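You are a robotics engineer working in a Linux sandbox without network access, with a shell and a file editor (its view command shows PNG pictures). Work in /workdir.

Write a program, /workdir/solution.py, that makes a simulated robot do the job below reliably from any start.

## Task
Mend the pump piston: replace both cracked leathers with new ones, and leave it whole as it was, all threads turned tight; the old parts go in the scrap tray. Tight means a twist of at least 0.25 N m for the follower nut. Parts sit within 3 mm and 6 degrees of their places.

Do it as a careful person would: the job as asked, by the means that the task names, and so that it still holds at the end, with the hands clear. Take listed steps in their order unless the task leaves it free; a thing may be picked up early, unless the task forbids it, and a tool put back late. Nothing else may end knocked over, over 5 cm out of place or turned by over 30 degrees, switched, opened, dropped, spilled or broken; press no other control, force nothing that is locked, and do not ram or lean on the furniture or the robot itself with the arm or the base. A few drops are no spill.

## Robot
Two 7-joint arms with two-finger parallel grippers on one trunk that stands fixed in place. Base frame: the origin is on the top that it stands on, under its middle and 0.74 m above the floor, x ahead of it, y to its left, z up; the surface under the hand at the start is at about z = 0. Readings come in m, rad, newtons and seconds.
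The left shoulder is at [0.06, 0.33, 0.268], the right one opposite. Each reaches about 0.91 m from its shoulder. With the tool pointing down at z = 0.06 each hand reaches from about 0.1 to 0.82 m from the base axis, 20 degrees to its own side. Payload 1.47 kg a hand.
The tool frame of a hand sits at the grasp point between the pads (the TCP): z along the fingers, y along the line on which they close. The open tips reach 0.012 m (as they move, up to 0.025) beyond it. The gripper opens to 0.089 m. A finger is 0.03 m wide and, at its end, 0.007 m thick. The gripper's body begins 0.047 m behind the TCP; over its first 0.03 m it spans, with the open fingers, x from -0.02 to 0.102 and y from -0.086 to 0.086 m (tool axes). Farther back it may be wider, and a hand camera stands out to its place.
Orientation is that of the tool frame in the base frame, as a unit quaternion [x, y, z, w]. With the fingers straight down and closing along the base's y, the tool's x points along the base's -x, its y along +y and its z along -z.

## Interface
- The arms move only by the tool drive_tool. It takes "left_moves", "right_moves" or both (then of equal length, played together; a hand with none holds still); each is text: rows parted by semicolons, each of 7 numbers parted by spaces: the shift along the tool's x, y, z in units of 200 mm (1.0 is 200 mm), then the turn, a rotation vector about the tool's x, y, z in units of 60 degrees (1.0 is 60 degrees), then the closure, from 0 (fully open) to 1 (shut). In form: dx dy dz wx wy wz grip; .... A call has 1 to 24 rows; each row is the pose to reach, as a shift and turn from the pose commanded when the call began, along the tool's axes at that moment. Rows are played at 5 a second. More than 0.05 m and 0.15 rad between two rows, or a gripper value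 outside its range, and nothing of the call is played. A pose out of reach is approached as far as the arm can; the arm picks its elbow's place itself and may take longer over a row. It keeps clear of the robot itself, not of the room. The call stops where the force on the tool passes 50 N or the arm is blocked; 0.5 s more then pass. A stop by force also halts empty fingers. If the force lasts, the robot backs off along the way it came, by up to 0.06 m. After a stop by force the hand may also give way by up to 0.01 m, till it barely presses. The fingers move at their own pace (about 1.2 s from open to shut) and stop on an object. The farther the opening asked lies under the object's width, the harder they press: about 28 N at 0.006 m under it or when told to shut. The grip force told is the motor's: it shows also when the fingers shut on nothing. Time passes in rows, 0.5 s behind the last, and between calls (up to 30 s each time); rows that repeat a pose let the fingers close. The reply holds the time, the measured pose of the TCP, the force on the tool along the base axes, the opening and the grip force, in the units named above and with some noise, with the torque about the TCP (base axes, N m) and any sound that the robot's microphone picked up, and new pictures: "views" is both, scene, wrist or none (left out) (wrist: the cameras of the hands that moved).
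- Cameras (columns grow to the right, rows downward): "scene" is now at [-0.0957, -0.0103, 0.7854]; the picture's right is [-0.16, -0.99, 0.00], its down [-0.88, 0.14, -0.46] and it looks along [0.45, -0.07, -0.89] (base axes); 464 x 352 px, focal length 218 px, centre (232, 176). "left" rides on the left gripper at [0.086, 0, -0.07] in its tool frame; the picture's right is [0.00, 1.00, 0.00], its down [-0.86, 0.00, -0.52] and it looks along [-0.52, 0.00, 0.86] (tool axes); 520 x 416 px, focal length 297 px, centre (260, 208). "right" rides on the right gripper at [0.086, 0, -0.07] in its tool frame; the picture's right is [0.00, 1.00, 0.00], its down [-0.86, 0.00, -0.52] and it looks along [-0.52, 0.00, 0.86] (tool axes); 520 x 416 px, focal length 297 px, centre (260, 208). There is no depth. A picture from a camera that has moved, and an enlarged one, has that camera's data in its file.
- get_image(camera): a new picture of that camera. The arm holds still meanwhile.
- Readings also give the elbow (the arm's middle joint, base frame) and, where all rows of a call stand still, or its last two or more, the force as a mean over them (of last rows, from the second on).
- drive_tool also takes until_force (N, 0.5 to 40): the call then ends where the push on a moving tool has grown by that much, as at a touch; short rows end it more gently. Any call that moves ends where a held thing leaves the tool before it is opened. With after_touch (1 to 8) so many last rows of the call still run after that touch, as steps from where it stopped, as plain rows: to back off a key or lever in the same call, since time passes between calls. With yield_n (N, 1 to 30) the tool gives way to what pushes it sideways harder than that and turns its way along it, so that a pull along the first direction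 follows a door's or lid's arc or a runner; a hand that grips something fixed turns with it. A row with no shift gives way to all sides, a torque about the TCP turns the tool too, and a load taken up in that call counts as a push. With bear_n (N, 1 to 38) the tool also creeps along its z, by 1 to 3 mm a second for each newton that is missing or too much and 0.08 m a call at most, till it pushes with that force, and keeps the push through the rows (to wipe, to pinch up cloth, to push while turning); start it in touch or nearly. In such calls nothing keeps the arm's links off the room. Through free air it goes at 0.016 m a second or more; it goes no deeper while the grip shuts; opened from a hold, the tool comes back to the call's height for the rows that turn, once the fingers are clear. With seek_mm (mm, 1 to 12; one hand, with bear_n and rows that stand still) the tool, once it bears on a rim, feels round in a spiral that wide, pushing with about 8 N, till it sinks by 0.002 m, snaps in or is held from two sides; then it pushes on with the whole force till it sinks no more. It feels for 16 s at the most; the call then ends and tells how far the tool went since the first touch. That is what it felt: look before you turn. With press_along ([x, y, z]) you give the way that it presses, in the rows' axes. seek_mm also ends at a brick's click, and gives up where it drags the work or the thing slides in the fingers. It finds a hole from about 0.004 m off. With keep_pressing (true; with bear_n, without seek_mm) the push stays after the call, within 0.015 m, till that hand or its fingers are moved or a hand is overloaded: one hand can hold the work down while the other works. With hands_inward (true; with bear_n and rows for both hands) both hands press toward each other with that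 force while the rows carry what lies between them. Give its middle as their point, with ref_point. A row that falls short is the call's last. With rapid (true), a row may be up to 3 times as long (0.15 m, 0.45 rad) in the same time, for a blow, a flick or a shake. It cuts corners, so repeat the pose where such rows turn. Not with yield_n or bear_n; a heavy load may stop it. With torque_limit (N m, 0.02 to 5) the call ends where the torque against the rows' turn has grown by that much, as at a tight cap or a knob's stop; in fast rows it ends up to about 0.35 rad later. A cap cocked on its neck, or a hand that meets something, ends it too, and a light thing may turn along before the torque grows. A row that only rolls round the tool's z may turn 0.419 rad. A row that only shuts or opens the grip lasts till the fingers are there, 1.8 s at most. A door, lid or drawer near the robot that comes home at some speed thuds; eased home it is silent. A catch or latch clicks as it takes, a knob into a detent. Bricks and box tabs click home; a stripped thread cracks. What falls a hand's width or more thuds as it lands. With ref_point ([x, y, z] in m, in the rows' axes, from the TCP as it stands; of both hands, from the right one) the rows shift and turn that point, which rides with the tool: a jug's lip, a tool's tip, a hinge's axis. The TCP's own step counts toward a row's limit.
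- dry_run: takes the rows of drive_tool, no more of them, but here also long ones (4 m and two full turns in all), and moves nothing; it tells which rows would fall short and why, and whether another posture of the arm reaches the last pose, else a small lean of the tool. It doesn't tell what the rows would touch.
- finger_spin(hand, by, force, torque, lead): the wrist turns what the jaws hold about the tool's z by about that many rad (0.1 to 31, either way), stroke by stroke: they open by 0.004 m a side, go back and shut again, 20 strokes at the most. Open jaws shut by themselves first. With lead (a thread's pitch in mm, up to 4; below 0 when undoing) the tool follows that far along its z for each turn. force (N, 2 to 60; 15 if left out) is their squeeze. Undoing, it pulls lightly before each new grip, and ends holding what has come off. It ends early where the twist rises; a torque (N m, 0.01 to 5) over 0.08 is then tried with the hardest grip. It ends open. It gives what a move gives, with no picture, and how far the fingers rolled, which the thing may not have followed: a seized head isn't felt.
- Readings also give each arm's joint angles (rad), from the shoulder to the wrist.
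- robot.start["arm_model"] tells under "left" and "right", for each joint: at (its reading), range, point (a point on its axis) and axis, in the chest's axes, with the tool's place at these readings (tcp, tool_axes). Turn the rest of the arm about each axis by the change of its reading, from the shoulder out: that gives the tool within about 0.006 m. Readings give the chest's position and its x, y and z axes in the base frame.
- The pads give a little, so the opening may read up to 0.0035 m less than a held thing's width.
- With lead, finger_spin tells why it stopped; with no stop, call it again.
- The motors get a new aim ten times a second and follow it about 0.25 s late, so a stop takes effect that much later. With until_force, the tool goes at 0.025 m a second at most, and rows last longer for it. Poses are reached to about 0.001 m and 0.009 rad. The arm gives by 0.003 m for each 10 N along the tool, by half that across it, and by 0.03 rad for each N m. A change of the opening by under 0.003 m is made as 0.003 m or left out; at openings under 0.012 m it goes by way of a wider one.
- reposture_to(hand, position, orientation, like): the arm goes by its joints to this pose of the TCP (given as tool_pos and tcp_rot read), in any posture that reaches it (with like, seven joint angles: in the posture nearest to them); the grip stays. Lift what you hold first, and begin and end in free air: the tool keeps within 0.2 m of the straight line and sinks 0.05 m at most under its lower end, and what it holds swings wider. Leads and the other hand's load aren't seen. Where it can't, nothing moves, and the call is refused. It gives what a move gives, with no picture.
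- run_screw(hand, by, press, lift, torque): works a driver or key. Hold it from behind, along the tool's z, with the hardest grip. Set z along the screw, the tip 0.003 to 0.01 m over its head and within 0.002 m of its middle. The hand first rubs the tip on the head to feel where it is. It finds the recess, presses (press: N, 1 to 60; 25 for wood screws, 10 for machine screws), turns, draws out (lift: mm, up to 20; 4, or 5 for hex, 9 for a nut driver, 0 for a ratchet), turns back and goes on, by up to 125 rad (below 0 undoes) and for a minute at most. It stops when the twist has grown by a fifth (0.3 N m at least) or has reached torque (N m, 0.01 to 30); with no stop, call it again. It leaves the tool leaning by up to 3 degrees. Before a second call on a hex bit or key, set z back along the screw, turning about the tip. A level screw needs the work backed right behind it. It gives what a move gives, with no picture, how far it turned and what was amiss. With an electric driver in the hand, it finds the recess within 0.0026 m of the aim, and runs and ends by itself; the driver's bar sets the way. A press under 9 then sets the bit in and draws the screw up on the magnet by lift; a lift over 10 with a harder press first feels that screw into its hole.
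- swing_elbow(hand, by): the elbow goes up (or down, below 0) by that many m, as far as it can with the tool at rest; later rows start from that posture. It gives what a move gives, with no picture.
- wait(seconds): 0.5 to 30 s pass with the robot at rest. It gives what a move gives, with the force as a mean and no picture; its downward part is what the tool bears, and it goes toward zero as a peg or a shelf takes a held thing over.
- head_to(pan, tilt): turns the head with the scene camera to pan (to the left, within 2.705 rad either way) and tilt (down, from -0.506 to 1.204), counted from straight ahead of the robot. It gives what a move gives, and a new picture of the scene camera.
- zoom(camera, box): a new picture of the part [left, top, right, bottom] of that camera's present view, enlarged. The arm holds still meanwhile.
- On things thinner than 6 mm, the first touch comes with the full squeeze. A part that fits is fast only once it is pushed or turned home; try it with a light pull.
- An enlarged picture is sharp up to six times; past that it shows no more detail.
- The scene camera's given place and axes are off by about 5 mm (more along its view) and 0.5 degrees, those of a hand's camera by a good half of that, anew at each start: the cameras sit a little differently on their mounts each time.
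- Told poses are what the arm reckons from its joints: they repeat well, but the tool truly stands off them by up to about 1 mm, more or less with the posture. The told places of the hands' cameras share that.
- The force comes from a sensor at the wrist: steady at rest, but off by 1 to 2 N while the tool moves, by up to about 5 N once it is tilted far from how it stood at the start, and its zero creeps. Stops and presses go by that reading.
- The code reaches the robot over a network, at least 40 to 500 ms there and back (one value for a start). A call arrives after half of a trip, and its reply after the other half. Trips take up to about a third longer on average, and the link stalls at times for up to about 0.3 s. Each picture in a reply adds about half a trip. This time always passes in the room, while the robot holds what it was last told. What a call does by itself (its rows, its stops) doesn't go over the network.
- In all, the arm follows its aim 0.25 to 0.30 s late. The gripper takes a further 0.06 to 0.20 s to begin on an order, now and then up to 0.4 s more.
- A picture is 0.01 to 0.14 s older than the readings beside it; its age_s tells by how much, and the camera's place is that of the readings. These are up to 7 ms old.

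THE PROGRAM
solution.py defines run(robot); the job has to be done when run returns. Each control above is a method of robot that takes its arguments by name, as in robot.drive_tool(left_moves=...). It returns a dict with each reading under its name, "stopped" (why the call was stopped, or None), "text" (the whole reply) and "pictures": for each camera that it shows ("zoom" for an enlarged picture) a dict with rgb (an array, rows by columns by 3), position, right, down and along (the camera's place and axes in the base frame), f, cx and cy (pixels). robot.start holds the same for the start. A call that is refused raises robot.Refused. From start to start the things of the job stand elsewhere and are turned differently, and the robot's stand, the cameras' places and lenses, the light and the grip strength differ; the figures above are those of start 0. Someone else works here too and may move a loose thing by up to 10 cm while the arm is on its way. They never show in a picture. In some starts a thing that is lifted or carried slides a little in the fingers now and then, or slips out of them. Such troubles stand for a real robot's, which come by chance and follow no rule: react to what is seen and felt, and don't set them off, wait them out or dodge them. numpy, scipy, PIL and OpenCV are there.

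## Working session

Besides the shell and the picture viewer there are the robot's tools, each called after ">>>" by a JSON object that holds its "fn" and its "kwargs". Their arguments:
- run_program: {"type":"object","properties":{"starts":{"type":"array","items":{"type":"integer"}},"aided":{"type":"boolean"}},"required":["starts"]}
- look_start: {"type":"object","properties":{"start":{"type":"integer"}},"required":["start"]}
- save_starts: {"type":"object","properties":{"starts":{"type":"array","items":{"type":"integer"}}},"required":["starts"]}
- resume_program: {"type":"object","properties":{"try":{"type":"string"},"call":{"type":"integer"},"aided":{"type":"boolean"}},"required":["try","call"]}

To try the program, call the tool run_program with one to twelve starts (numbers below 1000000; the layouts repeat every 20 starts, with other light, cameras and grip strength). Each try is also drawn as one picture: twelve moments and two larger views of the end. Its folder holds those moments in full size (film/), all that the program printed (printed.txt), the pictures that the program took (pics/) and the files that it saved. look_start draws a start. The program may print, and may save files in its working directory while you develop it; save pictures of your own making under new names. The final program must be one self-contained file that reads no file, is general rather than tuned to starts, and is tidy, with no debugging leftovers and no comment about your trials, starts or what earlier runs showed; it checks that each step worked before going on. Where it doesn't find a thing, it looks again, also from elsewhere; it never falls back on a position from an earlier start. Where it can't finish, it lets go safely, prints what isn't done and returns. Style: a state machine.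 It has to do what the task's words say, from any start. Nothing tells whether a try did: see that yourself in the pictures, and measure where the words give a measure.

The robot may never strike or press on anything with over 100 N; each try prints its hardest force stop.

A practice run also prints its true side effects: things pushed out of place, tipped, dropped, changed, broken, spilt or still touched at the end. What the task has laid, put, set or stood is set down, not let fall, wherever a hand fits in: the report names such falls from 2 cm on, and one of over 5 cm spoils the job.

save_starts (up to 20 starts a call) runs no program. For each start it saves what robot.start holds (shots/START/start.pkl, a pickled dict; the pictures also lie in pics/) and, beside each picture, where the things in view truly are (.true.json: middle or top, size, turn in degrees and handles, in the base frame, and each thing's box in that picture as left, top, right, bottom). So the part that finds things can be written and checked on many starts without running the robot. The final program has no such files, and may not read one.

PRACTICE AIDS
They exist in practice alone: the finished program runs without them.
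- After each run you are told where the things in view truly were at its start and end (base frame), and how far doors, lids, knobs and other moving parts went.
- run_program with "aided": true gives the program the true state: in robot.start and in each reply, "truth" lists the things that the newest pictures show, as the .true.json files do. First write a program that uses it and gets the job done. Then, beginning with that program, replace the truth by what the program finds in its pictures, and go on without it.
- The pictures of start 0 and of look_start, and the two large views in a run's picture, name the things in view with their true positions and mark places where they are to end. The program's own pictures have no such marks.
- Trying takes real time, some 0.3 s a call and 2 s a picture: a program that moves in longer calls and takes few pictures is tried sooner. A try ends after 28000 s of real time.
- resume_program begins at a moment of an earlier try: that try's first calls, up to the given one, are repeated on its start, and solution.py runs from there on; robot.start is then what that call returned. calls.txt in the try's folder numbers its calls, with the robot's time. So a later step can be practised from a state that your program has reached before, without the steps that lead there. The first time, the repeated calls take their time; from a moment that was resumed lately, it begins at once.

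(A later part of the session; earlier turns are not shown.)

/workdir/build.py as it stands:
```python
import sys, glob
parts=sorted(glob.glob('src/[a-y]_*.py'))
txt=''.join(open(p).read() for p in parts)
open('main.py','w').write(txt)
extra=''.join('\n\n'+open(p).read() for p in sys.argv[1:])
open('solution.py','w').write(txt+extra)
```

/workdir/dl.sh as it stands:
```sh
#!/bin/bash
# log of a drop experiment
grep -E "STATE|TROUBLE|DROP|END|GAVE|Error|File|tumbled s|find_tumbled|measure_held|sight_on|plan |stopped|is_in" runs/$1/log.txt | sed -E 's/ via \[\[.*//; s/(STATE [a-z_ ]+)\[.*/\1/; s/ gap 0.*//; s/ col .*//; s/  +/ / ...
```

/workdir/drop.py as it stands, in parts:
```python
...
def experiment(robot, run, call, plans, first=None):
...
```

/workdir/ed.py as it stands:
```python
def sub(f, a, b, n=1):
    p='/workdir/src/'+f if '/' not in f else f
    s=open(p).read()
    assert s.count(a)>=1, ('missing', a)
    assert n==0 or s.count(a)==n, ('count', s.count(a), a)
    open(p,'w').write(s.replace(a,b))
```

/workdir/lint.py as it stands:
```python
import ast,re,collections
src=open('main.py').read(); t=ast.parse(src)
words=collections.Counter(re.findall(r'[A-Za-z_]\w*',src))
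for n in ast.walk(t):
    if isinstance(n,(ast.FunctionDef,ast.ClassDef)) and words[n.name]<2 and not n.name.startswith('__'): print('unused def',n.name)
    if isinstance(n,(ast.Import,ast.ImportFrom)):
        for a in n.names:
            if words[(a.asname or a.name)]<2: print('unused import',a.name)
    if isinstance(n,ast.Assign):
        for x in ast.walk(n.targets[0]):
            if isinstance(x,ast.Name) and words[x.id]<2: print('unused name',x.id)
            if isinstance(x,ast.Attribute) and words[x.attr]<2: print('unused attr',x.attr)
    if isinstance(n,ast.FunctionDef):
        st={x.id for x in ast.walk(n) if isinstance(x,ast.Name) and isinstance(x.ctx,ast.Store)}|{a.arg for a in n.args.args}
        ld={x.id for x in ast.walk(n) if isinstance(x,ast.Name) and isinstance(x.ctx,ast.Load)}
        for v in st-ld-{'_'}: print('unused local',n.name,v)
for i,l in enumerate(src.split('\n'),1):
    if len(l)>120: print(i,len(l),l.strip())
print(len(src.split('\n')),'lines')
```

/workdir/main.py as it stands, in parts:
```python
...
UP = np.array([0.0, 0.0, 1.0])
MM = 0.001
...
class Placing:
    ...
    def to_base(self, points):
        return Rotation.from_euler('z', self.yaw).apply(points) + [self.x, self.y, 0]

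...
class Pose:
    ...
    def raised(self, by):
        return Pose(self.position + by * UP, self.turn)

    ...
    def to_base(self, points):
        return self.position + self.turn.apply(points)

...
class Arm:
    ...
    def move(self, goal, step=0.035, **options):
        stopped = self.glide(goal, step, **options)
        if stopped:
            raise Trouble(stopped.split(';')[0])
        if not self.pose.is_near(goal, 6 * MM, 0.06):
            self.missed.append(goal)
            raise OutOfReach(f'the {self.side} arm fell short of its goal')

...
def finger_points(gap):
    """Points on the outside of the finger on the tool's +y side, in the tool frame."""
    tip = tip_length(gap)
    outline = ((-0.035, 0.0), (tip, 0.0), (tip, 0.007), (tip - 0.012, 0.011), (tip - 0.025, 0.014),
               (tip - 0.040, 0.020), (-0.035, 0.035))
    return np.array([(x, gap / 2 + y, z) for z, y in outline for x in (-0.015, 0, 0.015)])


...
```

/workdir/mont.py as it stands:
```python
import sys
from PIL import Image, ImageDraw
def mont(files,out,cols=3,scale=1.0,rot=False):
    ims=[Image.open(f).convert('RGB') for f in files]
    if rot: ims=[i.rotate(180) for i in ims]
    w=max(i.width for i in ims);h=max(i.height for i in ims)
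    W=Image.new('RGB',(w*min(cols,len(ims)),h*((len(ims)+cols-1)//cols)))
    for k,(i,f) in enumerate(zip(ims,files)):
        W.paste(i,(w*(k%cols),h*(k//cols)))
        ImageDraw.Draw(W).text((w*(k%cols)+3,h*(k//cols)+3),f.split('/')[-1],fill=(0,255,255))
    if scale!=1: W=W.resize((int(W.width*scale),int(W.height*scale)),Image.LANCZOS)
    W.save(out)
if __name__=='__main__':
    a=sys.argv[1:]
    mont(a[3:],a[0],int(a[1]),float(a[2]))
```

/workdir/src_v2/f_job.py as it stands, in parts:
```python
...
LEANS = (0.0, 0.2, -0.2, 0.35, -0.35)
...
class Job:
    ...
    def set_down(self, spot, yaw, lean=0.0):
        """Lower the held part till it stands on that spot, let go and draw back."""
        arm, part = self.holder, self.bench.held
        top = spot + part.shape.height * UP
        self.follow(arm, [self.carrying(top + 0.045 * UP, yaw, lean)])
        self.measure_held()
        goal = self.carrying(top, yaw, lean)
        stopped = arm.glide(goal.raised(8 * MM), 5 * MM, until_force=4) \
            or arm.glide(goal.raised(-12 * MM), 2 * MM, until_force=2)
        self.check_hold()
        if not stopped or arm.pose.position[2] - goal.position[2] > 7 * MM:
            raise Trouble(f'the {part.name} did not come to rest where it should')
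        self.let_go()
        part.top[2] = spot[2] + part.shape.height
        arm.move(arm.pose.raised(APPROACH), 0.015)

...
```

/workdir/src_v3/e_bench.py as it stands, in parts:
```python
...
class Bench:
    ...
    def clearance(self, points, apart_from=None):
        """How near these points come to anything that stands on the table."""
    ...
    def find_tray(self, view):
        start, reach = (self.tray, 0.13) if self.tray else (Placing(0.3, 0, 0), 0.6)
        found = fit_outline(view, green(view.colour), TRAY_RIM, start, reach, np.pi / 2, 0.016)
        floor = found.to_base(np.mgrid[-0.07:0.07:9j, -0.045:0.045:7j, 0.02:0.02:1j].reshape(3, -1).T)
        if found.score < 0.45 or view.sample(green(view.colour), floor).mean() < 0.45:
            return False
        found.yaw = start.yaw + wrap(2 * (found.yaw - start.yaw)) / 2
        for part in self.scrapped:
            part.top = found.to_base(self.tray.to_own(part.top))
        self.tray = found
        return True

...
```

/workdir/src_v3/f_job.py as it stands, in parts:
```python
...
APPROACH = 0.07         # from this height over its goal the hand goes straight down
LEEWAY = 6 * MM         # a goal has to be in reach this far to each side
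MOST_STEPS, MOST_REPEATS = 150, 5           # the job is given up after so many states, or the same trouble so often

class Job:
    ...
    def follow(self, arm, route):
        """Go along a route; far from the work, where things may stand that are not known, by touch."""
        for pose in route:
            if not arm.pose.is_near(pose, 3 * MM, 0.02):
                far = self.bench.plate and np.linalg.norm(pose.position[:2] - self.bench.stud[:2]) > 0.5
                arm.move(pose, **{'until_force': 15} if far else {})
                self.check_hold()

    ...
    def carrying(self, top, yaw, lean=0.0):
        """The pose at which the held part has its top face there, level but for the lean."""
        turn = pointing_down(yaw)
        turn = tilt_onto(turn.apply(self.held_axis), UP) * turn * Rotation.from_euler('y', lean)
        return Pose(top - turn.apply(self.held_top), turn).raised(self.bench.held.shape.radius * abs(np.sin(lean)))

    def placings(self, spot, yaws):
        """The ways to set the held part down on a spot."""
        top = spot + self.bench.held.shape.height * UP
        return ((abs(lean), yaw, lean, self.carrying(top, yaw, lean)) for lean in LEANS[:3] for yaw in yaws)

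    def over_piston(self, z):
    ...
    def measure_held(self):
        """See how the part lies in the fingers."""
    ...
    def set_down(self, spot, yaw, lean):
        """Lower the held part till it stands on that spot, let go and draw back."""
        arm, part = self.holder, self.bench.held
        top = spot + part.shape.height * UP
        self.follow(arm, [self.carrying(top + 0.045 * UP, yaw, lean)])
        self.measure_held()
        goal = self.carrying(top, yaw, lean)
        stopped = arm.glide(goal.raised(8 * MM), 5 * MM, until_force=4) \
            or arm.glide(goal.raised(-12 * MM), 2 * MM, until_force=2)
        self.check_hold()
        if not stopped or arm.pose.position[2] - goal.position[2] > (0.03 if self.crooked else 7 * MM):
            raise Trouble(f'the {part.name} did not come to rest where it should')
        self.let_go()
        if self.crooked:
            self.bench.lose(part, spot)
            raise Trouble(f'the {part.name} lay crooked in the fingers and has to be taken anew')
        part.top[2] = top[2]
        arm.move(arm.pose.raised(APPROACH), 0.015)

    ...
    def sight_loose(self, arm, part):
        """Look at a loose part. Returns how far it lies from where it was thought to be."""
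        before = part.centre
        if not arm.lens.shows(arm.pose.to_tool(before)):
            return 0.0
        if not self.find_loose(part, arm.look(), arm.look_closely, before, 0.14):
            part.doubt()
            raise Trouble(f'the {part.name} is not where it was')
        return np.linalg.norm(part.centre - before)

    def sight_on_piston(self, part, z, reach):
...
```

```bash
cd /workdir && python3 an.py 041 | cut -c1-190
```

```text
041_start100 spins 3 y 0.03..0.12  real 359 s
     #59 p12 lay_aside follower nut: held 0.6 0.1 13.2 t-0.1
     lay_aside follower nut: #60 p12 drive_tool stopped in row 7 (right hand): the held thing left the tool
     lay_aside follower nut: #60 p12 TROUBLE the follower nut has left the fingers ['lay_aside', 'set_down', 'check_hold']
     fetch spacer: #190 p38 drive_tool stopped in row 4 (right hand): the held thing left the tool
     fetch spacer: #190 p38 TROUBLE stopped in row 4 (right hand): the held thing left the tool ['fetch', 'move']
     #221 p47 thread_on spacer: held -0.5 0.1 2.7 t-2.5
     thread_on upper new leather: #248 p53 drive_tool heard: thud | stopped in row 7 (right hand): the held thing left the tool
     thread_on upper new leather: #248 p53 TROUBLE stopped in row 7 (right hand): the held thing left the tool ['thread_on', 'travel', 'follow', 'move']
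     recover upper new leather: #249 p53 drive_tool stopped in row 1 (right hand): the held thing left the tool
     #269 p60 fetch upper new leather: held -0.6 0.1 12.2 t-11.0
     #269 p60 fetch upper new leather: weak 0.29 measure_held
     #275 p62 lay_aside upper new leather: held 3.0 0.1 0.8 t-11.4
     #275 p62 lay_aside upper new leather: weak 0.17 measure_held
     lay_aside upper new leather: #277 p62 TROUBLE the upper new leather did not come to rest where it should ['lay_aside', 'set_down']
     #285 p64 lay_aside upper new leather: held 3.1 0.1 0.8 t-11.5
     #285 p64 lay_aside upper new leather: weak 0.29 measure_held
     lay_aside upper new leather: #298 p64 TROUBLE the upper new leather did not come to rest where it should ['lay_aside', 'set_down']
     #305 p66 lay_aside upper new leather: held 3.0 0.1 0.8 t-11.4
     #305 p66 lay_aside upper new leather: weak 0.3 measure_held
     lay_aside upper new leather: #318 p66 TROUBLE the upper new leather did not come to rest where it should ['lay_aside', 'set_down']
     #325 p68 lay_aside upper new leather: held 3.0 0.1 0.8 t-11.4
     #325 p68 lay_aside upper new leather: weak 0.28 measure_held
     lay_aside upper new leather: #338 p68 TROUBLE the upper new leather did not come to rest where it should ['lay_aside', 'set_down']
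     #345 p70 lay_aside upper new leather: held 3.1 0.1 0.8 t-11.4
     #345 p70 lay_aside upper new leather: weak 0.3 measure_held
     lay_aside upper new leather: #358 p70 TROUBLE the upper new leather did not come to rest where it should ['lay_aside', 'set_down']
041_start101 spins 4 y -0.06..0.23  real 385 s
     lay_aside follower nut: #47 p9 drive_tool heard: thud | stopped in row 19 (right hand): the held thing left the tool
     lay_aside follower nut: #47 p9 TROUBLE stopped in row 19 (right hand): the held thing left the tool ['lay_aside', 'follow', 'move']
     #100 p19 lay_aside spacer: weak 0.54 measure_held
     fetch spacer: #164 p38 TROUBLE the spacer is not where it was ['fetch', 'sight_loose']
     #192 p44 thread_on spacer: weak 0.54 measure_held
     #199 p45 thread_on spacer: held 1.0 0.1 2.4 t-2.4
     #220 p51 thread_on upper new leather: held 0.2 0.1 6.2 t0.5
     thread_on upper new leather: #222 p51 drive_tool stopped in row 8 (right hand): TOUCH
     thread_on upper new leather: #223 p51 drive_tool the right tool went since the first touch: [-0.0009, -0.0001, -0.0097] | stopped in row 4 (right hand): it sank and bears again, o
     #224 p52 thread_on upper new leather: held 0.2 0.1 6.3 t0.3
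     #241 p58 fetch follower nut: held -0.5 0.1 13.6 t-11.4
     lay_aside follower nut: #243 p58 drive_tool heard: thud | stopped in row 7 (right hand): the held thing left the tool
     lay_aside follower nut: #243 p58 TROUBLE stopped in row 7 (right hand): the held thing left the tool ['lay_aside', 'follow', 'move']
     #264 p65 fetch follower nut: held 0.3 0.1 14.3 t-11.6
     lay_aside follower nut: #267 p65 drive_tool heard: thud | stopped in row 13 (right hand): the held thing left the tool
     lay_aside follower nut: #267 p65 TROUBLE stopped in row 13 (right hand): the held thing left the tool ['lay_aside', 'follow', 'move']
     #289 p72 fetch follower nut: held -0.1 0.1 13.8 t-11.5
     #295 p74 lay_aside follower nut: held -0.5 -0.1 14.1 t-11.0
     fetch follower nut: #312 p78 drive_tool stopped in row 4 (right hand): the held thing left the tool
     fetch follower nut: #312 p78 TROUBLE stopped in row 4 (right hand): the held thing left the tool ['fetch', 'move']
     fetch follower nut: #334 p84 drive_tool stopped in row 4 (right hand): the held thing left the tool
     fetch follower nut: #334 p84 TROUBLE stopped in row 4 (right hand): the held thing left the tool ['fetch', 'move']
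041_start102 spins 5 y 0.05..0.14  real 300 s
     #173 p38 fetch spacer: weak 0.49 measure_held
     #178 p39 thread_on spacer: held 2.1 0.1 2.0 t0.4
041_start103 spins 4 y -0.21..-0.07  real 325 s
     lay_aside follower nut: #46 p9 drive_tool heard: thud | stopped in row 20 (right hand): the held thing left the tool
     lay_aside follower nut: #46 p9 TROUBLE stopped in row 20 (right hand): the held thing left the tool ['lay_aside', 'follow', 'move']
     thread_on spacer: #173 p35 drive_tool stopped in row 6 (right hand): the held thing left the tool
     thread_on spacer: #173 p35 TROUBLE stopped in row 6 (right hand): the held thing left the tool ['thread_on', 'travel', 'follow', 'move']
     #197 p42 fetch spacer: held -1.1 -0.2 6.3 t-11.7
     #203 p44 lay_aside spacer: held -1.1 -0.2 6.1 t-12.0
041_start104 spins 4 y 0.07..0.16  real 280 s
     #147 p31 thread_on lower new leather: held -0.1 0.1 6.3 t-0.1
     #154 p32 thread_on lower new leather: held -0.0 0.1 6.3 t-0.3
041_start105 spins 4 y 0.26..0.39  real 326 s
     unscrew: #43 p8 drive_tool stopped in row 5 (right hand): the held thing left the tool
     unscrew: #43 p8 TROUBLE stopped in row 5 (right hand): the held thing left the tool ['unscrew', 'lift_off', 'move']
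     #50 p9 search: weak 0.14 sight_on_piston
     #101 p20 lay_aside spacer: weak 0.54 measure_held
     #175 p37 fetch spacer: weak 0.55 measure_held
     thread_on spacer: #177 p37 drive_tool heard: thud | stopped in row 6 (right hand): the held thing left the tool
     thread_on spacer: #177 p37 TROUBLE stopped in row 6 (right hand): the held thing left the tool ['thread_on', 'travel', 'follow', 'move']
     #204 p45 thread_on spacer: weak 0.55 measure_held
     #211 p46 thread_on spacer: held -0.3 0.3 2.9 t-2.6
     thread_on upper new leather: #241 p53 drive_tool stopped in row 6 (right hand): TOUCH
     thread_on upper new leather: #242 p53 drive_tool the right tool went since the first touch: [-0.0007, -0.0013, -0.0148] | stopped in row 4 (right hand): it sank and bears again, o
     fetch follower nut: #256 p58 TROUBLE the follower nut has moved ['fetch']
041_start106 spins 5 y -0.15..-0.04  real 308 s
     #72 p16 lay_aside follower nut: held 0.5 -0.1 12.9 t-0.3
     #110 p23 pull_off: weak 0.54 measure_held
     #115 p25 lay_aside spacer: weak 0.51 measure_held
     #187 p41 fetch spacer: weak 0.51 measure_held
     #192 p42 thread_on spacer: weak 0.55 measure_held
     #199 p43 thread_on spacer: weak 0.5 measure_held
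041_start107 spins 4 y 0.11..0.27  real 281 s
     #180 p37 fetch spacer: weak 0.54 measure_held
041_start108 spins 5 y -0.20..-0.06  real 317 s
     #194 p38 thread_on spacer: held 0.3 -0.1 3.6 t-2.1
041_start109 spins 6 y -0.15..0.03  real 332 s
     #191 p39 thread_on spacer: weak 0.54 measure_held
```

```bash
cd /workdir && sed -n '/#14[0-9] .*STATE fetch spacer/,/STATE thread_on spacer/p;/#15[0-9] .*STATE fetch spacer/,/STATE thread_on spacer/p' runs/041_start101/log.txt | cut -c1-200 | head -50; grep -n "lay_aside spacer" -A14 runs/041_start101/log.txt | cut -c1-200 | head -30
```

```text
 319.4 #151 p31 STATE fetch spacer [-0.  -0.7  0.7  2.6  0.5  1.2 -1.2]
 319.4 #152 p31    plan right yaw -90 lean 0.0 via [[0.28, -0.11, 0.22], [0.239, 0.046, 0.22], [0.239, 0.046, 0.1]]
 323.5 #156 p32       fit s0.75 d [0.31 0.02 0.  ] col [ 0.15 -0.06 -0.08]
 323.5 #156 p32    find_level spacer True [0.2392 0.0456 0.027 ]
 325.4 #158 p33       fit s0.74 d [ 0.04 -0.42  0.  ] col [-0.18 -0.08 -0.14]
 325.4 #158 p33    find_level spacer True [0.2392 0.0452 0.027 ]
 329.1 #160 p34       fit s0.13 d [ -6.57 -11.98   0.  ] col [-0.35 -0.02 -0.02]
 329.1 #160 p34    find_level spacer False [0.2392 0.0452 0.027 ]
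 329.1 #161 p35       tumbled s0.38 [0.2488 0.0181 0.0328] [ 0.12 -0.56  0.82]  col [-0.59 -0.01 -0.  ] 1.7s
 329.1 #161 p35    find_tumbled False at [0.2392 0.0452 0.0135] 
 329.1 #162 p36       tumbled s0.44 [0.2501 0.0133 0.0298] [ 0.09 -0.53  0.85]  col [-0.62 -0.01 -0.02] 1.6s
 329.1 #162 p36    find_tumbled False at [0.2357 0.0327 0.014 ] 
 329.1 #163 p37       tumbled s0.35 [0.3075 0.0998 0.0209] [-0.13  0.37  0.92]  col [0. 0. 0.] 1.5s
 329.1 #163 p37    find_tumbled False at [0.2957 0.0882 0.014 ] 
 329.1 #164 p38       tumbled s0.44 [0.2521 0.0031 0.0247] [-0.01 -0.47  0.88]  col [-0.89  0.01 -0.02] 1.6s
 329.1 #164 p38    find_tumbled False at [0.2627 0.0057 0.014 ] 
 329.1 #164 p38   TROUBLE the spacer is not where it was ['fetch', 'sight_loose']
 329.1 #164 p38 STATE recover spacer [-0.9 -0.5  2.1  2.4  0.7  0.6 -1. ]
 346.6 #167 p38 STATE search spacer [-0.2 -0.5  1.1  2.2  0.5  1.2 -0.8]
 351.6 #170 p38    reposture right [ 1.1 -0.2  0.   1.7  0.   1.6 -0.4]
 355.1 #174 p39    find_level spacer True [0.3122 0.0987 0.027 ]
 355.1 #174 p39 STATE fetch spacer [ 1.1 -0.6 -0.1  2.3  0.3  0.9 -0.7]
 355.1 #175 p39    plan right yaw -90 lean 0.0 via [[0.239, 0.045, 0.36], [0.312, 0.099, 0.22], [0.312, 0.099, 0.1]]
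 359.4 #178 p40       fit s0.70 d [0.46 0.65 0.  ] col [-0.02 -0.05 -0.08]
 359.4 #178 p40    find_level spacer True [0.3126 0.0994 0.027 ]
 361.4 #180 p41       fit s0.77 d [-0.17 -1.01  0.  ] col [-0.3  -0.07 -0.11]
 361.4 #180 p41    find_level spacer True [0.3125 0.0984 0.027 ]
 365.2 #182 p42       fit s0.62 d [ 0.08 -0.63  0.  ] col [-0.17 -0.12 -0.21]
 365.2 #182 p42    find_level spacer True [0.3125 0.0978 0.027 ]
 370.1 #187 p43       fit s0.65 d [0.1  1.56 0.62] col [ 0.   -0.14 -0.22]
 370.1 #187 p43    measure_held [1.314  0.1021 2.1833] tilt 0.2 base [0.3125 0.0987 0.0674] gap 0.0428 F [-0.2  0.6 -1.7]
 370.1 #187 p43 STATE thread_on spacer [ 1.1  0.3 -0.   2.1  0.   0.7 -0.5]
45: 240.3 #95 p17 STATE lay_aside spacer [ 1.  -0.6 -0.2  2.6 -0.1  1.1 -0.6]
46- 240.3 #96 p17    plan right yaw -90 lean 0.0 via [[0.28, -0.11, 0.22], [0.239, 0.043, 0.22], [0.239, 0.043, 0.099]]
47- 245.1 #100 p19       fit s0.54 d [ 0.02 -1.21 -0.67] col [-0.03 -0.13 -0.22]
48- 245.1 #100 p19    measure_held [0.1061 0.0439 2.9482] tilt -0.2 base [0.2389 0.0433 0.0709] gap 0.0428 F [ 0.   0.2 -1.9]
49- 249.6 #102 p19     drive_tool stopped in row 7 (right hand): TOUCH
50- 252.8 #105 p20       fit s0.73 d [0.33 0.89 0.  ] col [-0.16 -0.08 -0.12]
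51- 252.8 #105 p20    find_level spacer True [0.2389 0.0456 0.027 ]
52- 252.8 #105 p20 STATE pull_off  [ 1.2  0.  -0.1  2.4 -0.   0.7 -0.4]
53- 269.5 #115 p21       fit s0.63 d [ 0.13 -0.24  0.24] col [-1.15  0.   -0.04]
54- 269.5 #115 p21    measure_held [-0.1673  0.1345  8.6604] tilt -0.1 base [ 0.2803 -0.1105  0.211 ] gap 0.0508 F [ 0.2  0.6 -0.1]
55- 269.5 #115 p21 STATE scrap lower cracked leather [ 1.  -0.6 -0.2  2.6 -0.1  1.1 -0.6]
56- 269.5 #116 p21    plan right yaw -90 lean 0.0 via [[0.28, -0.11, 0.22], [0.288, -0.394, 0.22], [0.288, -0.394, 0.099]]
57- 272.6 #118 p22    find_tray True (0.290 -0.358 -93 s0.70)
58- 274.8 #120 p23       fit s0.65 d [-0.01  0.1   0.05] col [-0.95 -0.02 -0.08]
59- 274.8 #120 p23    measure_held [-0.063   0.1297  8.6064] tilt -0.2 base [ 0.2881 -0.3931  0.0653] gap 0.0508 F [-0.1  0.5  0. ]
```

```bash
cd /workdir && cat pv.py; grep -n "fetch follower nut" -A12 runs/041_start105/log.txt | cut -c1-200 | head -40
```

```text
"""pv.py cols scale RUN skip p# ... -> pics/m.png"""
import sys, glob
from mont import mont
cols, scale, run, skip = int(sys.argv[1]), float(sys.argv[2]), sys.argv[3], int(sys.argv[4])
fs = sorted(glob.glob(f'/workdir/runs/{run}/pics/*.png'), key=lambda f: int(f.split('/')[-1].split('_')[0]))
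fs = [f for f in fs if '/000_' not in f]
mont([fs[int(k) - 1 + skip] for k in sys.argv[5:]], 'pics/m.png', cols, scale)
138: 477.2 #246 p55 STATE fetch follower nut [ 0.7 -0.5  0.1  2.6  0.1  1.1 -0.8]
139- 477.2 #247 p55    plan right yaw -180 lean -0.65 via [[0.279, -0.11, 0.34], [0.506, -0.413, 0.34], [0.506, -0.413, 0.109]]
140- 497.4 #255 p57       tumbled s0.56 [ 0.4832 -0.406   0.0111] [-0.54  0.27  0.8 ]  col [-0.22  0.01 -0.04] 1.6s
141- 497.4 #255 p57    find_tumbled False at [ 0.4849 -0.4137  0.0222] 
142- 497.4 #256 p58       tumbled s1.26 [ 0.506  -0.4118  0.0148] [-0.01 -0.01  1.  ]  col [-0.47  0.12  0.53] 2.3s
143- 497.4 #256 p58    find_tumbled True at [ 0.5084 -0.4112  0.014 ] [ 0.5077 -0.4117  0.0082] axis [-0.01 -0.01  1.  ] 
144- 497.4 #256 p58   TROUBLE the follower nut has moved ['fetch']
145- 497.4 #256 p58 STATE recover follower nut [ 0.1  0.6 -0.3  1.5  0.   1.6 -0.2]
146: 508.9 #259 p58 STATE fetch follower nut [ 0.1  0.5 -0.3  1.4  0.   1.9 -0.2]
147- 508.9 #260 p58    plan right yaw -75 lean 0.0 via [[0.506, -0.414, 0.27], [0.508, -0.412, 0.27], [0.508, -0.412, 0.097]]
148- 516.7 #265 p60       tumbled s1.22 [ 0.5067 -0.4126  0.0121] [-0.08  0.23  0.97]  col [-0.63  0.19  0.6 ] 1.8s
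149- 516.7 #265 p60    find_tumbled True at [ 0.5077 -0.4117  0.0082] [ 0.5068 -0.4123  0.0129] axis [-0.08  0.23  0.97] 
150- 526.9 #269 p62       tumbled s1.25 [ 0.5065 -0.4113  0.0163] [ 0. -0.  1.]  col [-0.6   0.17  0.57] 1.5s
151- 526.9 #269 p62    find_tumbled True at [ 0.5068 -0.4123  0.0129] [ 0.5064 -0.4114  0.0081] axis [ 0. -0.  1.] 
152- 537.2 #273 p63       fit s0.90 d [ 0.3   0.14 -0.24] col [-0.56  0.13  0.48]
153- 537.2 #273 p63    measure_held [ 0.1916  0.3231 11.0347] tilt 0.0 base [ 0.5064 -0.4108  0.0566] gap 0.0419 F [ 0.2 -0.2 -1.9]
154- 537.2 #273 p63 STATE thread_on follower nut [ 0.   0.2 -0.2  2.3  0.1  0.6 -2.1]
155- 544.1 #278 p64       fit s0.85 d [-0.01  0.17 -0.17] col [-0.34  0.11  0.43]
156- 544.1 #278 p64    measure_held [ 0.3568  0.3107 11.205 ] tilt 0.1 base [ 0.2803 -0.1097  0.1747] gap 0.0416 F [ 0.1  0.  -1.9]
157- 548.0 #282 p65       fit s0.87 d [ 0.01 -0.03 -0.18] col [-0.27  0.11  0.43]
158- 548.0 #282 p65    measure_held [ 0.3287  0.3221 11.3801] tilt 0.1 base [ 0.28   -0.1097  0.157 ] gap 0.0416 F [-0.2 -0.6 -0.4]
```

```bash
cd /workdir && grep -n "STATE search" -A16 runs/041_start105/log.txt | cut -c1-200 | head -24; grep -h "find_tumbled True" runs/04[01]*/log.txt runs/03[6-9]*/log.txt | sed -E 's/.*axis //' | sort | uniq -c | sort -k1 -n | awk '{print}' | tail -120 | tr '\n' ';' | cut -c1-5000
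```

```text
23: 197.8 #45 p8 STATE search  [ 1.9 -0.9 -0.9  2.5 -0.7  1.4 -2.9]
24- 204.9 #50 p9       fit s0.14 d [-0.08 -1.04  3.14] col [-0.11  0.    0.01]
25- 204.9 #50 p9    sight_on_piston False [ 0.2801 -0.1103  0.016 ]
26- 204.9 #51 p10       tumbled s0.56 [ 0.2976 -0.1345  0.1565] [-0.11 -0.74  0.66]  col [-0.74 -0.    0.01] 1.4s
27- 204.9 #51 p10    find_tumbled False at [ 0.28   -0.1097  0.147 ] 
28- 213.0 #57 p12       tumbled s0.73 [ 0.5184 -0.4565 -0.0287] [0.91 0.02 0.42]  col [0. 0. 0.] 1.4s
29- 213.0 #57 p12    find_tumbled True at [ 0.4857 -0.4034  0.014 ] [ 0.4849 -0.4137  0.0222] axis [0.91 0.02 0.42] 
30- 213.0 #57 p12 STATE pull_off  [ 1.3 -1.  -0.5  2.5 -0.1  1.2 -0.7]
31- 229.6 #67 p13       fit s0.82 d [ 0.34 -0.14 -0.13] col [-1.42  0.01 -0.06]
32- 229.6 #67 p13    measure_held [-0.3191  0.3387  8.9279] tilt 0.1 base [ 0.2799 -0.1104  0.2111] gap 0.0509 F [-0.1  0.1 -0.7]
33- 229.6 #67 p13 STATE scrap upper cracked leather [ 1.3 -0.6 -0.4  2.6 -0.2  1.2 -0.5]
34- 229.6 #68 p13    plan right yaw -90 lean 0.0 via [[0.28, -0.11, 0.22], [0.287, -0.332, 0.22], [0.287, -0.332, 0.099]]
35- 232.7 #70 p14    find_tray True (0.290 -0.358 87 s0.75)
36- 232.7 #71 p14    plan right yaw -90 lean 0.0 via [[0.286, -0.332, 0.22], [0.291, -0.322, 0.22], [0.291, -0.322, 0.099]]
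37- 234.2 #73 p15    find_tray True (0.290 -0.358 87 s0.72)
38- 236.6 #75 p16       fit s0.77 d [-0.01  0.15  0.17] col [-0.82 -0.01 -0.08]
39- 236.6 #75 p16    measure_held [-0.1647  0.3303  8.7559] tilt 0.1 base [ 0.292  -0.3229  0.0649] gap 0.0509 F [-0.1  0.2 -0.5]
--
98: 387.2 #180 p37 STATE search spacer [ 0.7 -0.1 -0.   2.2  0.   1.1 -0.9]
99- 393.2 #186 p39       tumbled s1.27 [ 0.4075 -0.0773  0.0193] [0.04 0.07 1.  ]  col [-0.03 -0.05 -0.08] 1.5s
100- 393.2 #186 p39    find_tumbled True at [ 0.4066 -0.0771  0.014 ] [ 0.407  -0.0774  0.0152] axis [0.04 0.07 1.  ] 
101- 393.2 #186 p39 STATE fetch spacer [ 0.6 -0.4 -0.2  2.1  0.4  1.2 -1.2]
102- 393.2 #187 p39    plan right yaw -120 lean 0.0 via [[0.408, -0.075, 0.36], [0.407, -0.077, 0.22], [0.407, -0.077, 0.103]]
103- 400.4 #191 p41       tumbled s1.21 [ 0.4075 -0.0771  0.0234] [-0.   -0.01  1.  ]  col [ 0.06 -0.05 -0.07] 1.8s
      1 [ 0.   -0.01  1.  ] ;      1 [ 0.01 -0.    1.  ] ;      1 [ 0.02 -0.06  1.  ] ;      1 [-0.    0.01  1.  ] ;      1 [-0.  0.  1.] ;      1 [-0.01  0.    1.  ] ;      1 [-0.01  0.01  1.  ] ;      1 [-0.01  0.01  1.  ] UPTURNED;      1 [-0.01  0.11  0.99] ;      1 [-0.02 -1.    0.02] ;      1 [-0.05 -0.02  1.  ] ;      1 [-0.07 -1.    0.01] ;      1 [-0.07 -1.    0.02] ;      1 [-0.08  0.23  0.97] ;      1 [-0.22  0.07  0.97] ;      1 [-0.26  0.13  0.96] ;      1 [-0.44 -0.16  0.88] ;      1 [0.02 0.06 1.  ] ;      1 [0.02 0.08 1.  ] ;      1 [0.03 0.01 1.  ] ;      1 [0.03 1.   0.02] ;      1 [0.04 0.07 1.  ] ;      1 [0.04 0.11 0.99] ;      1 [0.05 0.06 1.  ] ;      1 [0.05 0.11 0.99] ;      1 [0.91 0.02 0.42] ;      2 [-0.01 -0.    1.  ] UPTURNED;      2 [-0.02  0.    1.  ] ;      2 [-0.44 -0.16  0.89] ;      2 [0.   0.01 1.  ] ;      2 [0. 0. 1.] ;      3 [ 0. -0.  1.] ;      3 [-0.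 -0.  1.] ;      3 [-0.01 -0.    1.  ] ;      4 [-0.01 -0.01  1.  ] ;      5 [-0.   -0.01  1.  ] ;
```

```bash
cd /workdir && python3 pv.py 3 0.9 041_start105 0 11 12 56 57 58 59 && echo ok
```

```text
ok
```

View /workdir/pics/m.png

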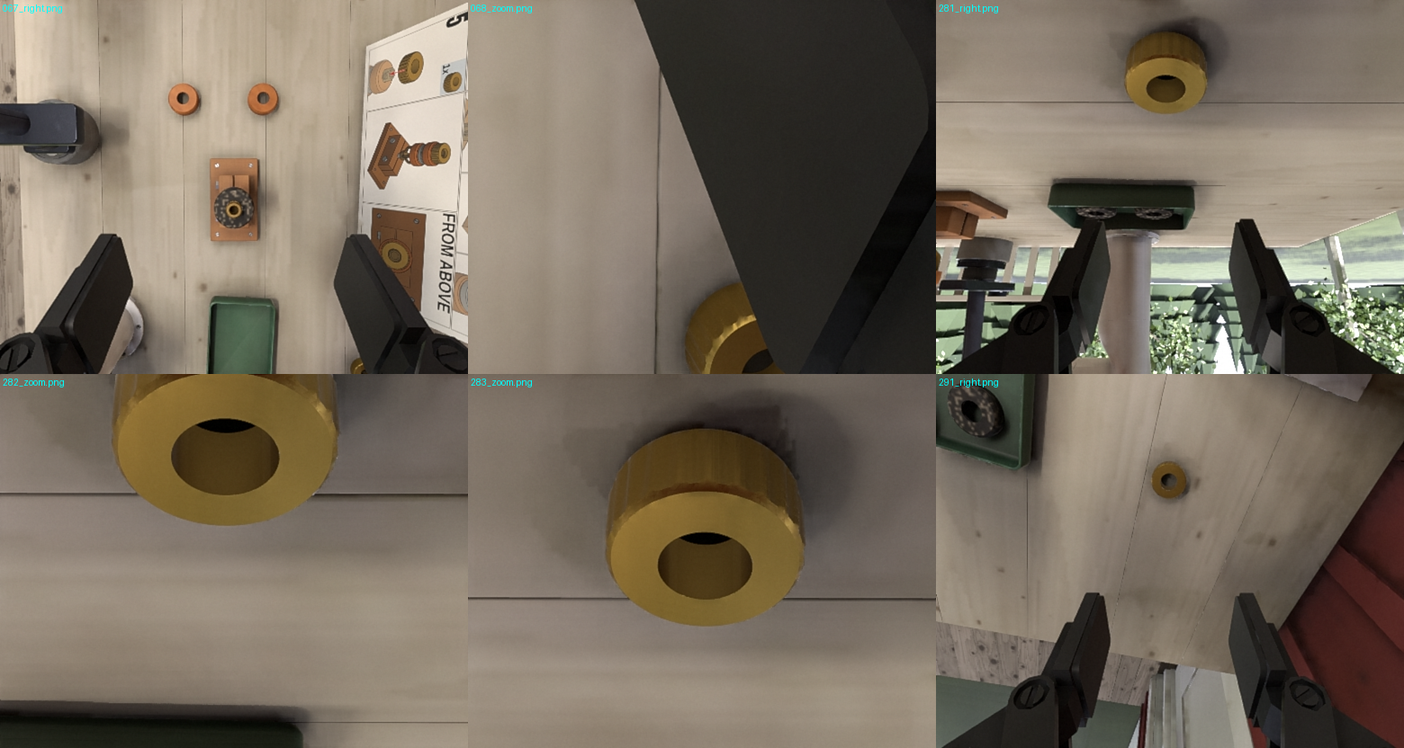

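```bash
cd /workdir && cat > /tmp/e.py <<'EOF'
from ed import sub
sub('f_job.py', '''    def placings(self, spot, yaws):
        """The ways to set the held part down on a spot."""
        top = spot + self.bench.held.shape.height * UP
        return ((abs(lean), yaw, lean, self.carrying(top, yaw, lean)) for lean in LEANS[:3] for yaw in yaws)
''', '''    def resting(self, spot, yaw, lean):
        """The pose at which the held part touches down on a spot, or the finger tips where they stand out under it."""
        part = self.bench.held
        pose = self.carrying(spot + part.shape.height * UP, yaw, lean)
        return pose.raised(max(0.0, spot[2] + 0.5 * MM - pose.to_base(finger_points(part.width))[:, 2].min()))

    def placings(self, spot, yaws):
        """The ways to set the held part down on a spot."""
        return ((abs(lean), yaw, lean, self.resting(spot, yaw, lean)) for lean in LEANS[:3] for yaw in yaws)
''')
sub('f_job.py', '''        top = spot + part.shape.height * UP
        self.follow(arm, [self.carrying(top + 0.045 * UP, yaw, lean)])
        self.measure_held()
        goal = self.carrying(top, yaw, lean)
''', '''        self.follow(arm, [self.resting(spot, yaw, lean).raised(0.045)])
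        self.measure_held()
        goal = self.resting(spot, yaw, lean)
''')
sub('f_job.py', '''        part.top[2] = top[2]
        arm.move(arm.pose.raised(APPROACH), 0.015)''', '''        part.top[2] = spot[2] + part.shape.height
        arm.move(arm.pose.raised(APPROACH), 0.015)''')
sub('f_job.py', '''        """Look at a loose part. Returns how far it lies from where it was thought to be."""
        before = part.centre
''', '''        """Look at a loose part. Returns how far it lies from where it was thought to be, or its rim does."""
        before, axis = part.centre, part.axis
''')
sub('f_job.py', '''        return np.linalg.norm(part.centre - before)
''', '''        return max(np.linalg.norm(part.centre - before), part.shape.radius * np.linalg.norm(np.cross(part.axis, axis)))
''')
sub('e_bench.py', '''            return False
        hang = max(''', '''            return False
        if fit.axis[2] > 0.93 and self.clearance(fit.top[None], part) > 0.035:      # nothing is there to lean on
            fit.axis = UP
        hang = max(''')
sub('f_job.py', 'MOST_STEPS, MOST_REPEATS = 150, 5 ', 'MOST_STEPS, MOST_REPEATS = 200, 8 ')
EOF
python3 /tmp/e.py && cat > x1.py <<'EOF'
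def run(robot):
    experiment(robot, '041_start100', 280, {})
EOF
python3 build.py dev.py drop.py x1.py && python3 lint.py; head -5 runs/041_start100/calls.txt; sed -n '278,283p' runs/041_start100/calls.txt | cut -c1-140
```

```text
1669 lines
1 1.0 s drive_tool
2 3.1 s drive_tool
3 5.2 s reposture_to
4 6.2 s drive_tool
5 8.9 s drive_tool
278 588.6 s drive_tool
279 593.7 s drive_tool
280 597.9 s drive_tool
281 598.6 s dry_run
282 601.2 s drive_tool
283 601.3 s get_image
```

>>> {"fn": "resume_program", "kwargs": {"try": "041_start100", "call": 280}}

```text
start 100: the program ran to its end; ended at 814 s after 86 calls; force stops 0; side effects: none; picture: runs/042_start100/film.png
truly, at the start (base frame, m): spacer ring middle [0.276, -0.092, 0.117], turned -45.0 degrees; new leather middle [0.211, 0.091, 0.008], turned -125.0 degrees; new leather middle [0.143, 0.022, 0.008], turned 151.0 degrees; follower nut middle [0.276, -0.092, 0.143], turned -45.0 degrees; cracked leather middle [0.276, -0.092, 0.096], turned -45.0 degrees; cracked leather middle [0.276, -0.092, 0.127], turned -45.0 degrees; scrap tray top [0.46, -0.262, 0.004], turned -48.0 degrees; leaflet middle [0.501, 0.016, 0.133], turned -47.0 degrees; scrap tray middle [0.46, -0.262, 0.014], turned -48.0 degrees
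truly, at the end (base frame, m): spacer ring middle [0.276, -0.092, 0.117], turned -29.0 degrees; new leather middle [0.276, -0.092, 0.127], turned -125.0 degrees; new leather middle [0.276, -0.092, 0.096], turned 149.0 degrees; follower nut middle [0.276, -0.092, 0.143], turned -150.0 degrees; cracked leather middle [0.483, -0.286, 0.012], turned -20.0 degrees; cracked leather middle [0.434, -0.233, 0.012], turned -20.0 degrees; scrap tray top [0.46, -0.262, 0.004], turned -48.0 degrees
The piston is mended and the nut is tight.
```

```bash
cd /workdir && ./dl.sh 042_start100 | head -40; python3 build.py dev.py && python3 lint.py
```

```text
#280 p0 STATE lay_aside upper new leather 
#281 p0 plan right yaw -90 lean 0.0
#285 p2 measure_held [3.0396 0.0678 0.7979] tilt -11.5 base [ 0.1624 -0.1571 0.0696]
#287 p2 drive_tool stopped in row 7 (right hand): TOUCH
#290 p3 STATE fetch upper new leather 
#291 p3 plan right yaw -90 lean 0.0
#304 p7 measure_held [1.0547 0.0868 8.1712] tilt 0.0 base [ 0.164 -0.1559 0.057 ]
#304 p7 STATE thread_on upper new leather 
#309 p8 measure_held [1.0167 0.0619 8.1839] tilt 0.1 base [ 0.2749 -0.0924 0.1751]
#313 p9 measure_held [1.0157 0.0722 8.1957] tilt -0.1 base [ 0.2755 -0.092 0.1353]
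#316 p10 sight_on_piston True [ 0.2756 -0.092 0.1349]
#316 p10 STATE fetch follower nut 
#320 p10 plan right yaw -90 lean 0.0
#324 p12 tumbled s1.32 [ 0.2772 -0.2525 0.0155] [-0. -0. 1.] 
#324 p12 find_tumbled True at [ 0.2768 -0.253 0.0082] [ 0.2772 -0.2524 0.008 ] axis [0. 0. 1.] 
#328 p14 tumbled s1.23 [ 0.2774 -0.2523 0.0163] [-0. -0.01 1. ] 
#328 p14 find_tumbled True at [ 0.2772 -0.2524 0.008 ] [ 0.2774 -0.2525 0.008 ] axis [0. 0. 1.] 
#332 p15 measure_held [ 0.3374 0.0883 10.405 ] tilt -0.0 base [ 0.2781 -0.2517 0.0573]
#332 p15 STATE thread_on follower nut 
#337 p16 measure_held [ 0.3061 0.0843 10.4182] tilt 0.0 base [ 0.2758 -0.0929 0.1754]
#343 p17 measure_held [ 0.36 0.0675 10.4078] tilt 0.1 base [ 0.2755 -0.0919 0.1574]
#344 p17 STATE tighten 
#350 p18 sight_on_piston True [ 0.2756 -0.092 0.1524]
#358 p18 finger_spin fingers rolled: 5.096 | strokes: 4 | stopped: the twist at the wrist rose to the torque asked for
#359 p19 sight_on_piston True [ 0.2756 -0.092 0.1513]
#359 p19 STATE inspect 
#366 p21 is_in_tray True 0.13
#366 p21 is_in_tray True 0.15
#366 p21 END
1669 lines
```

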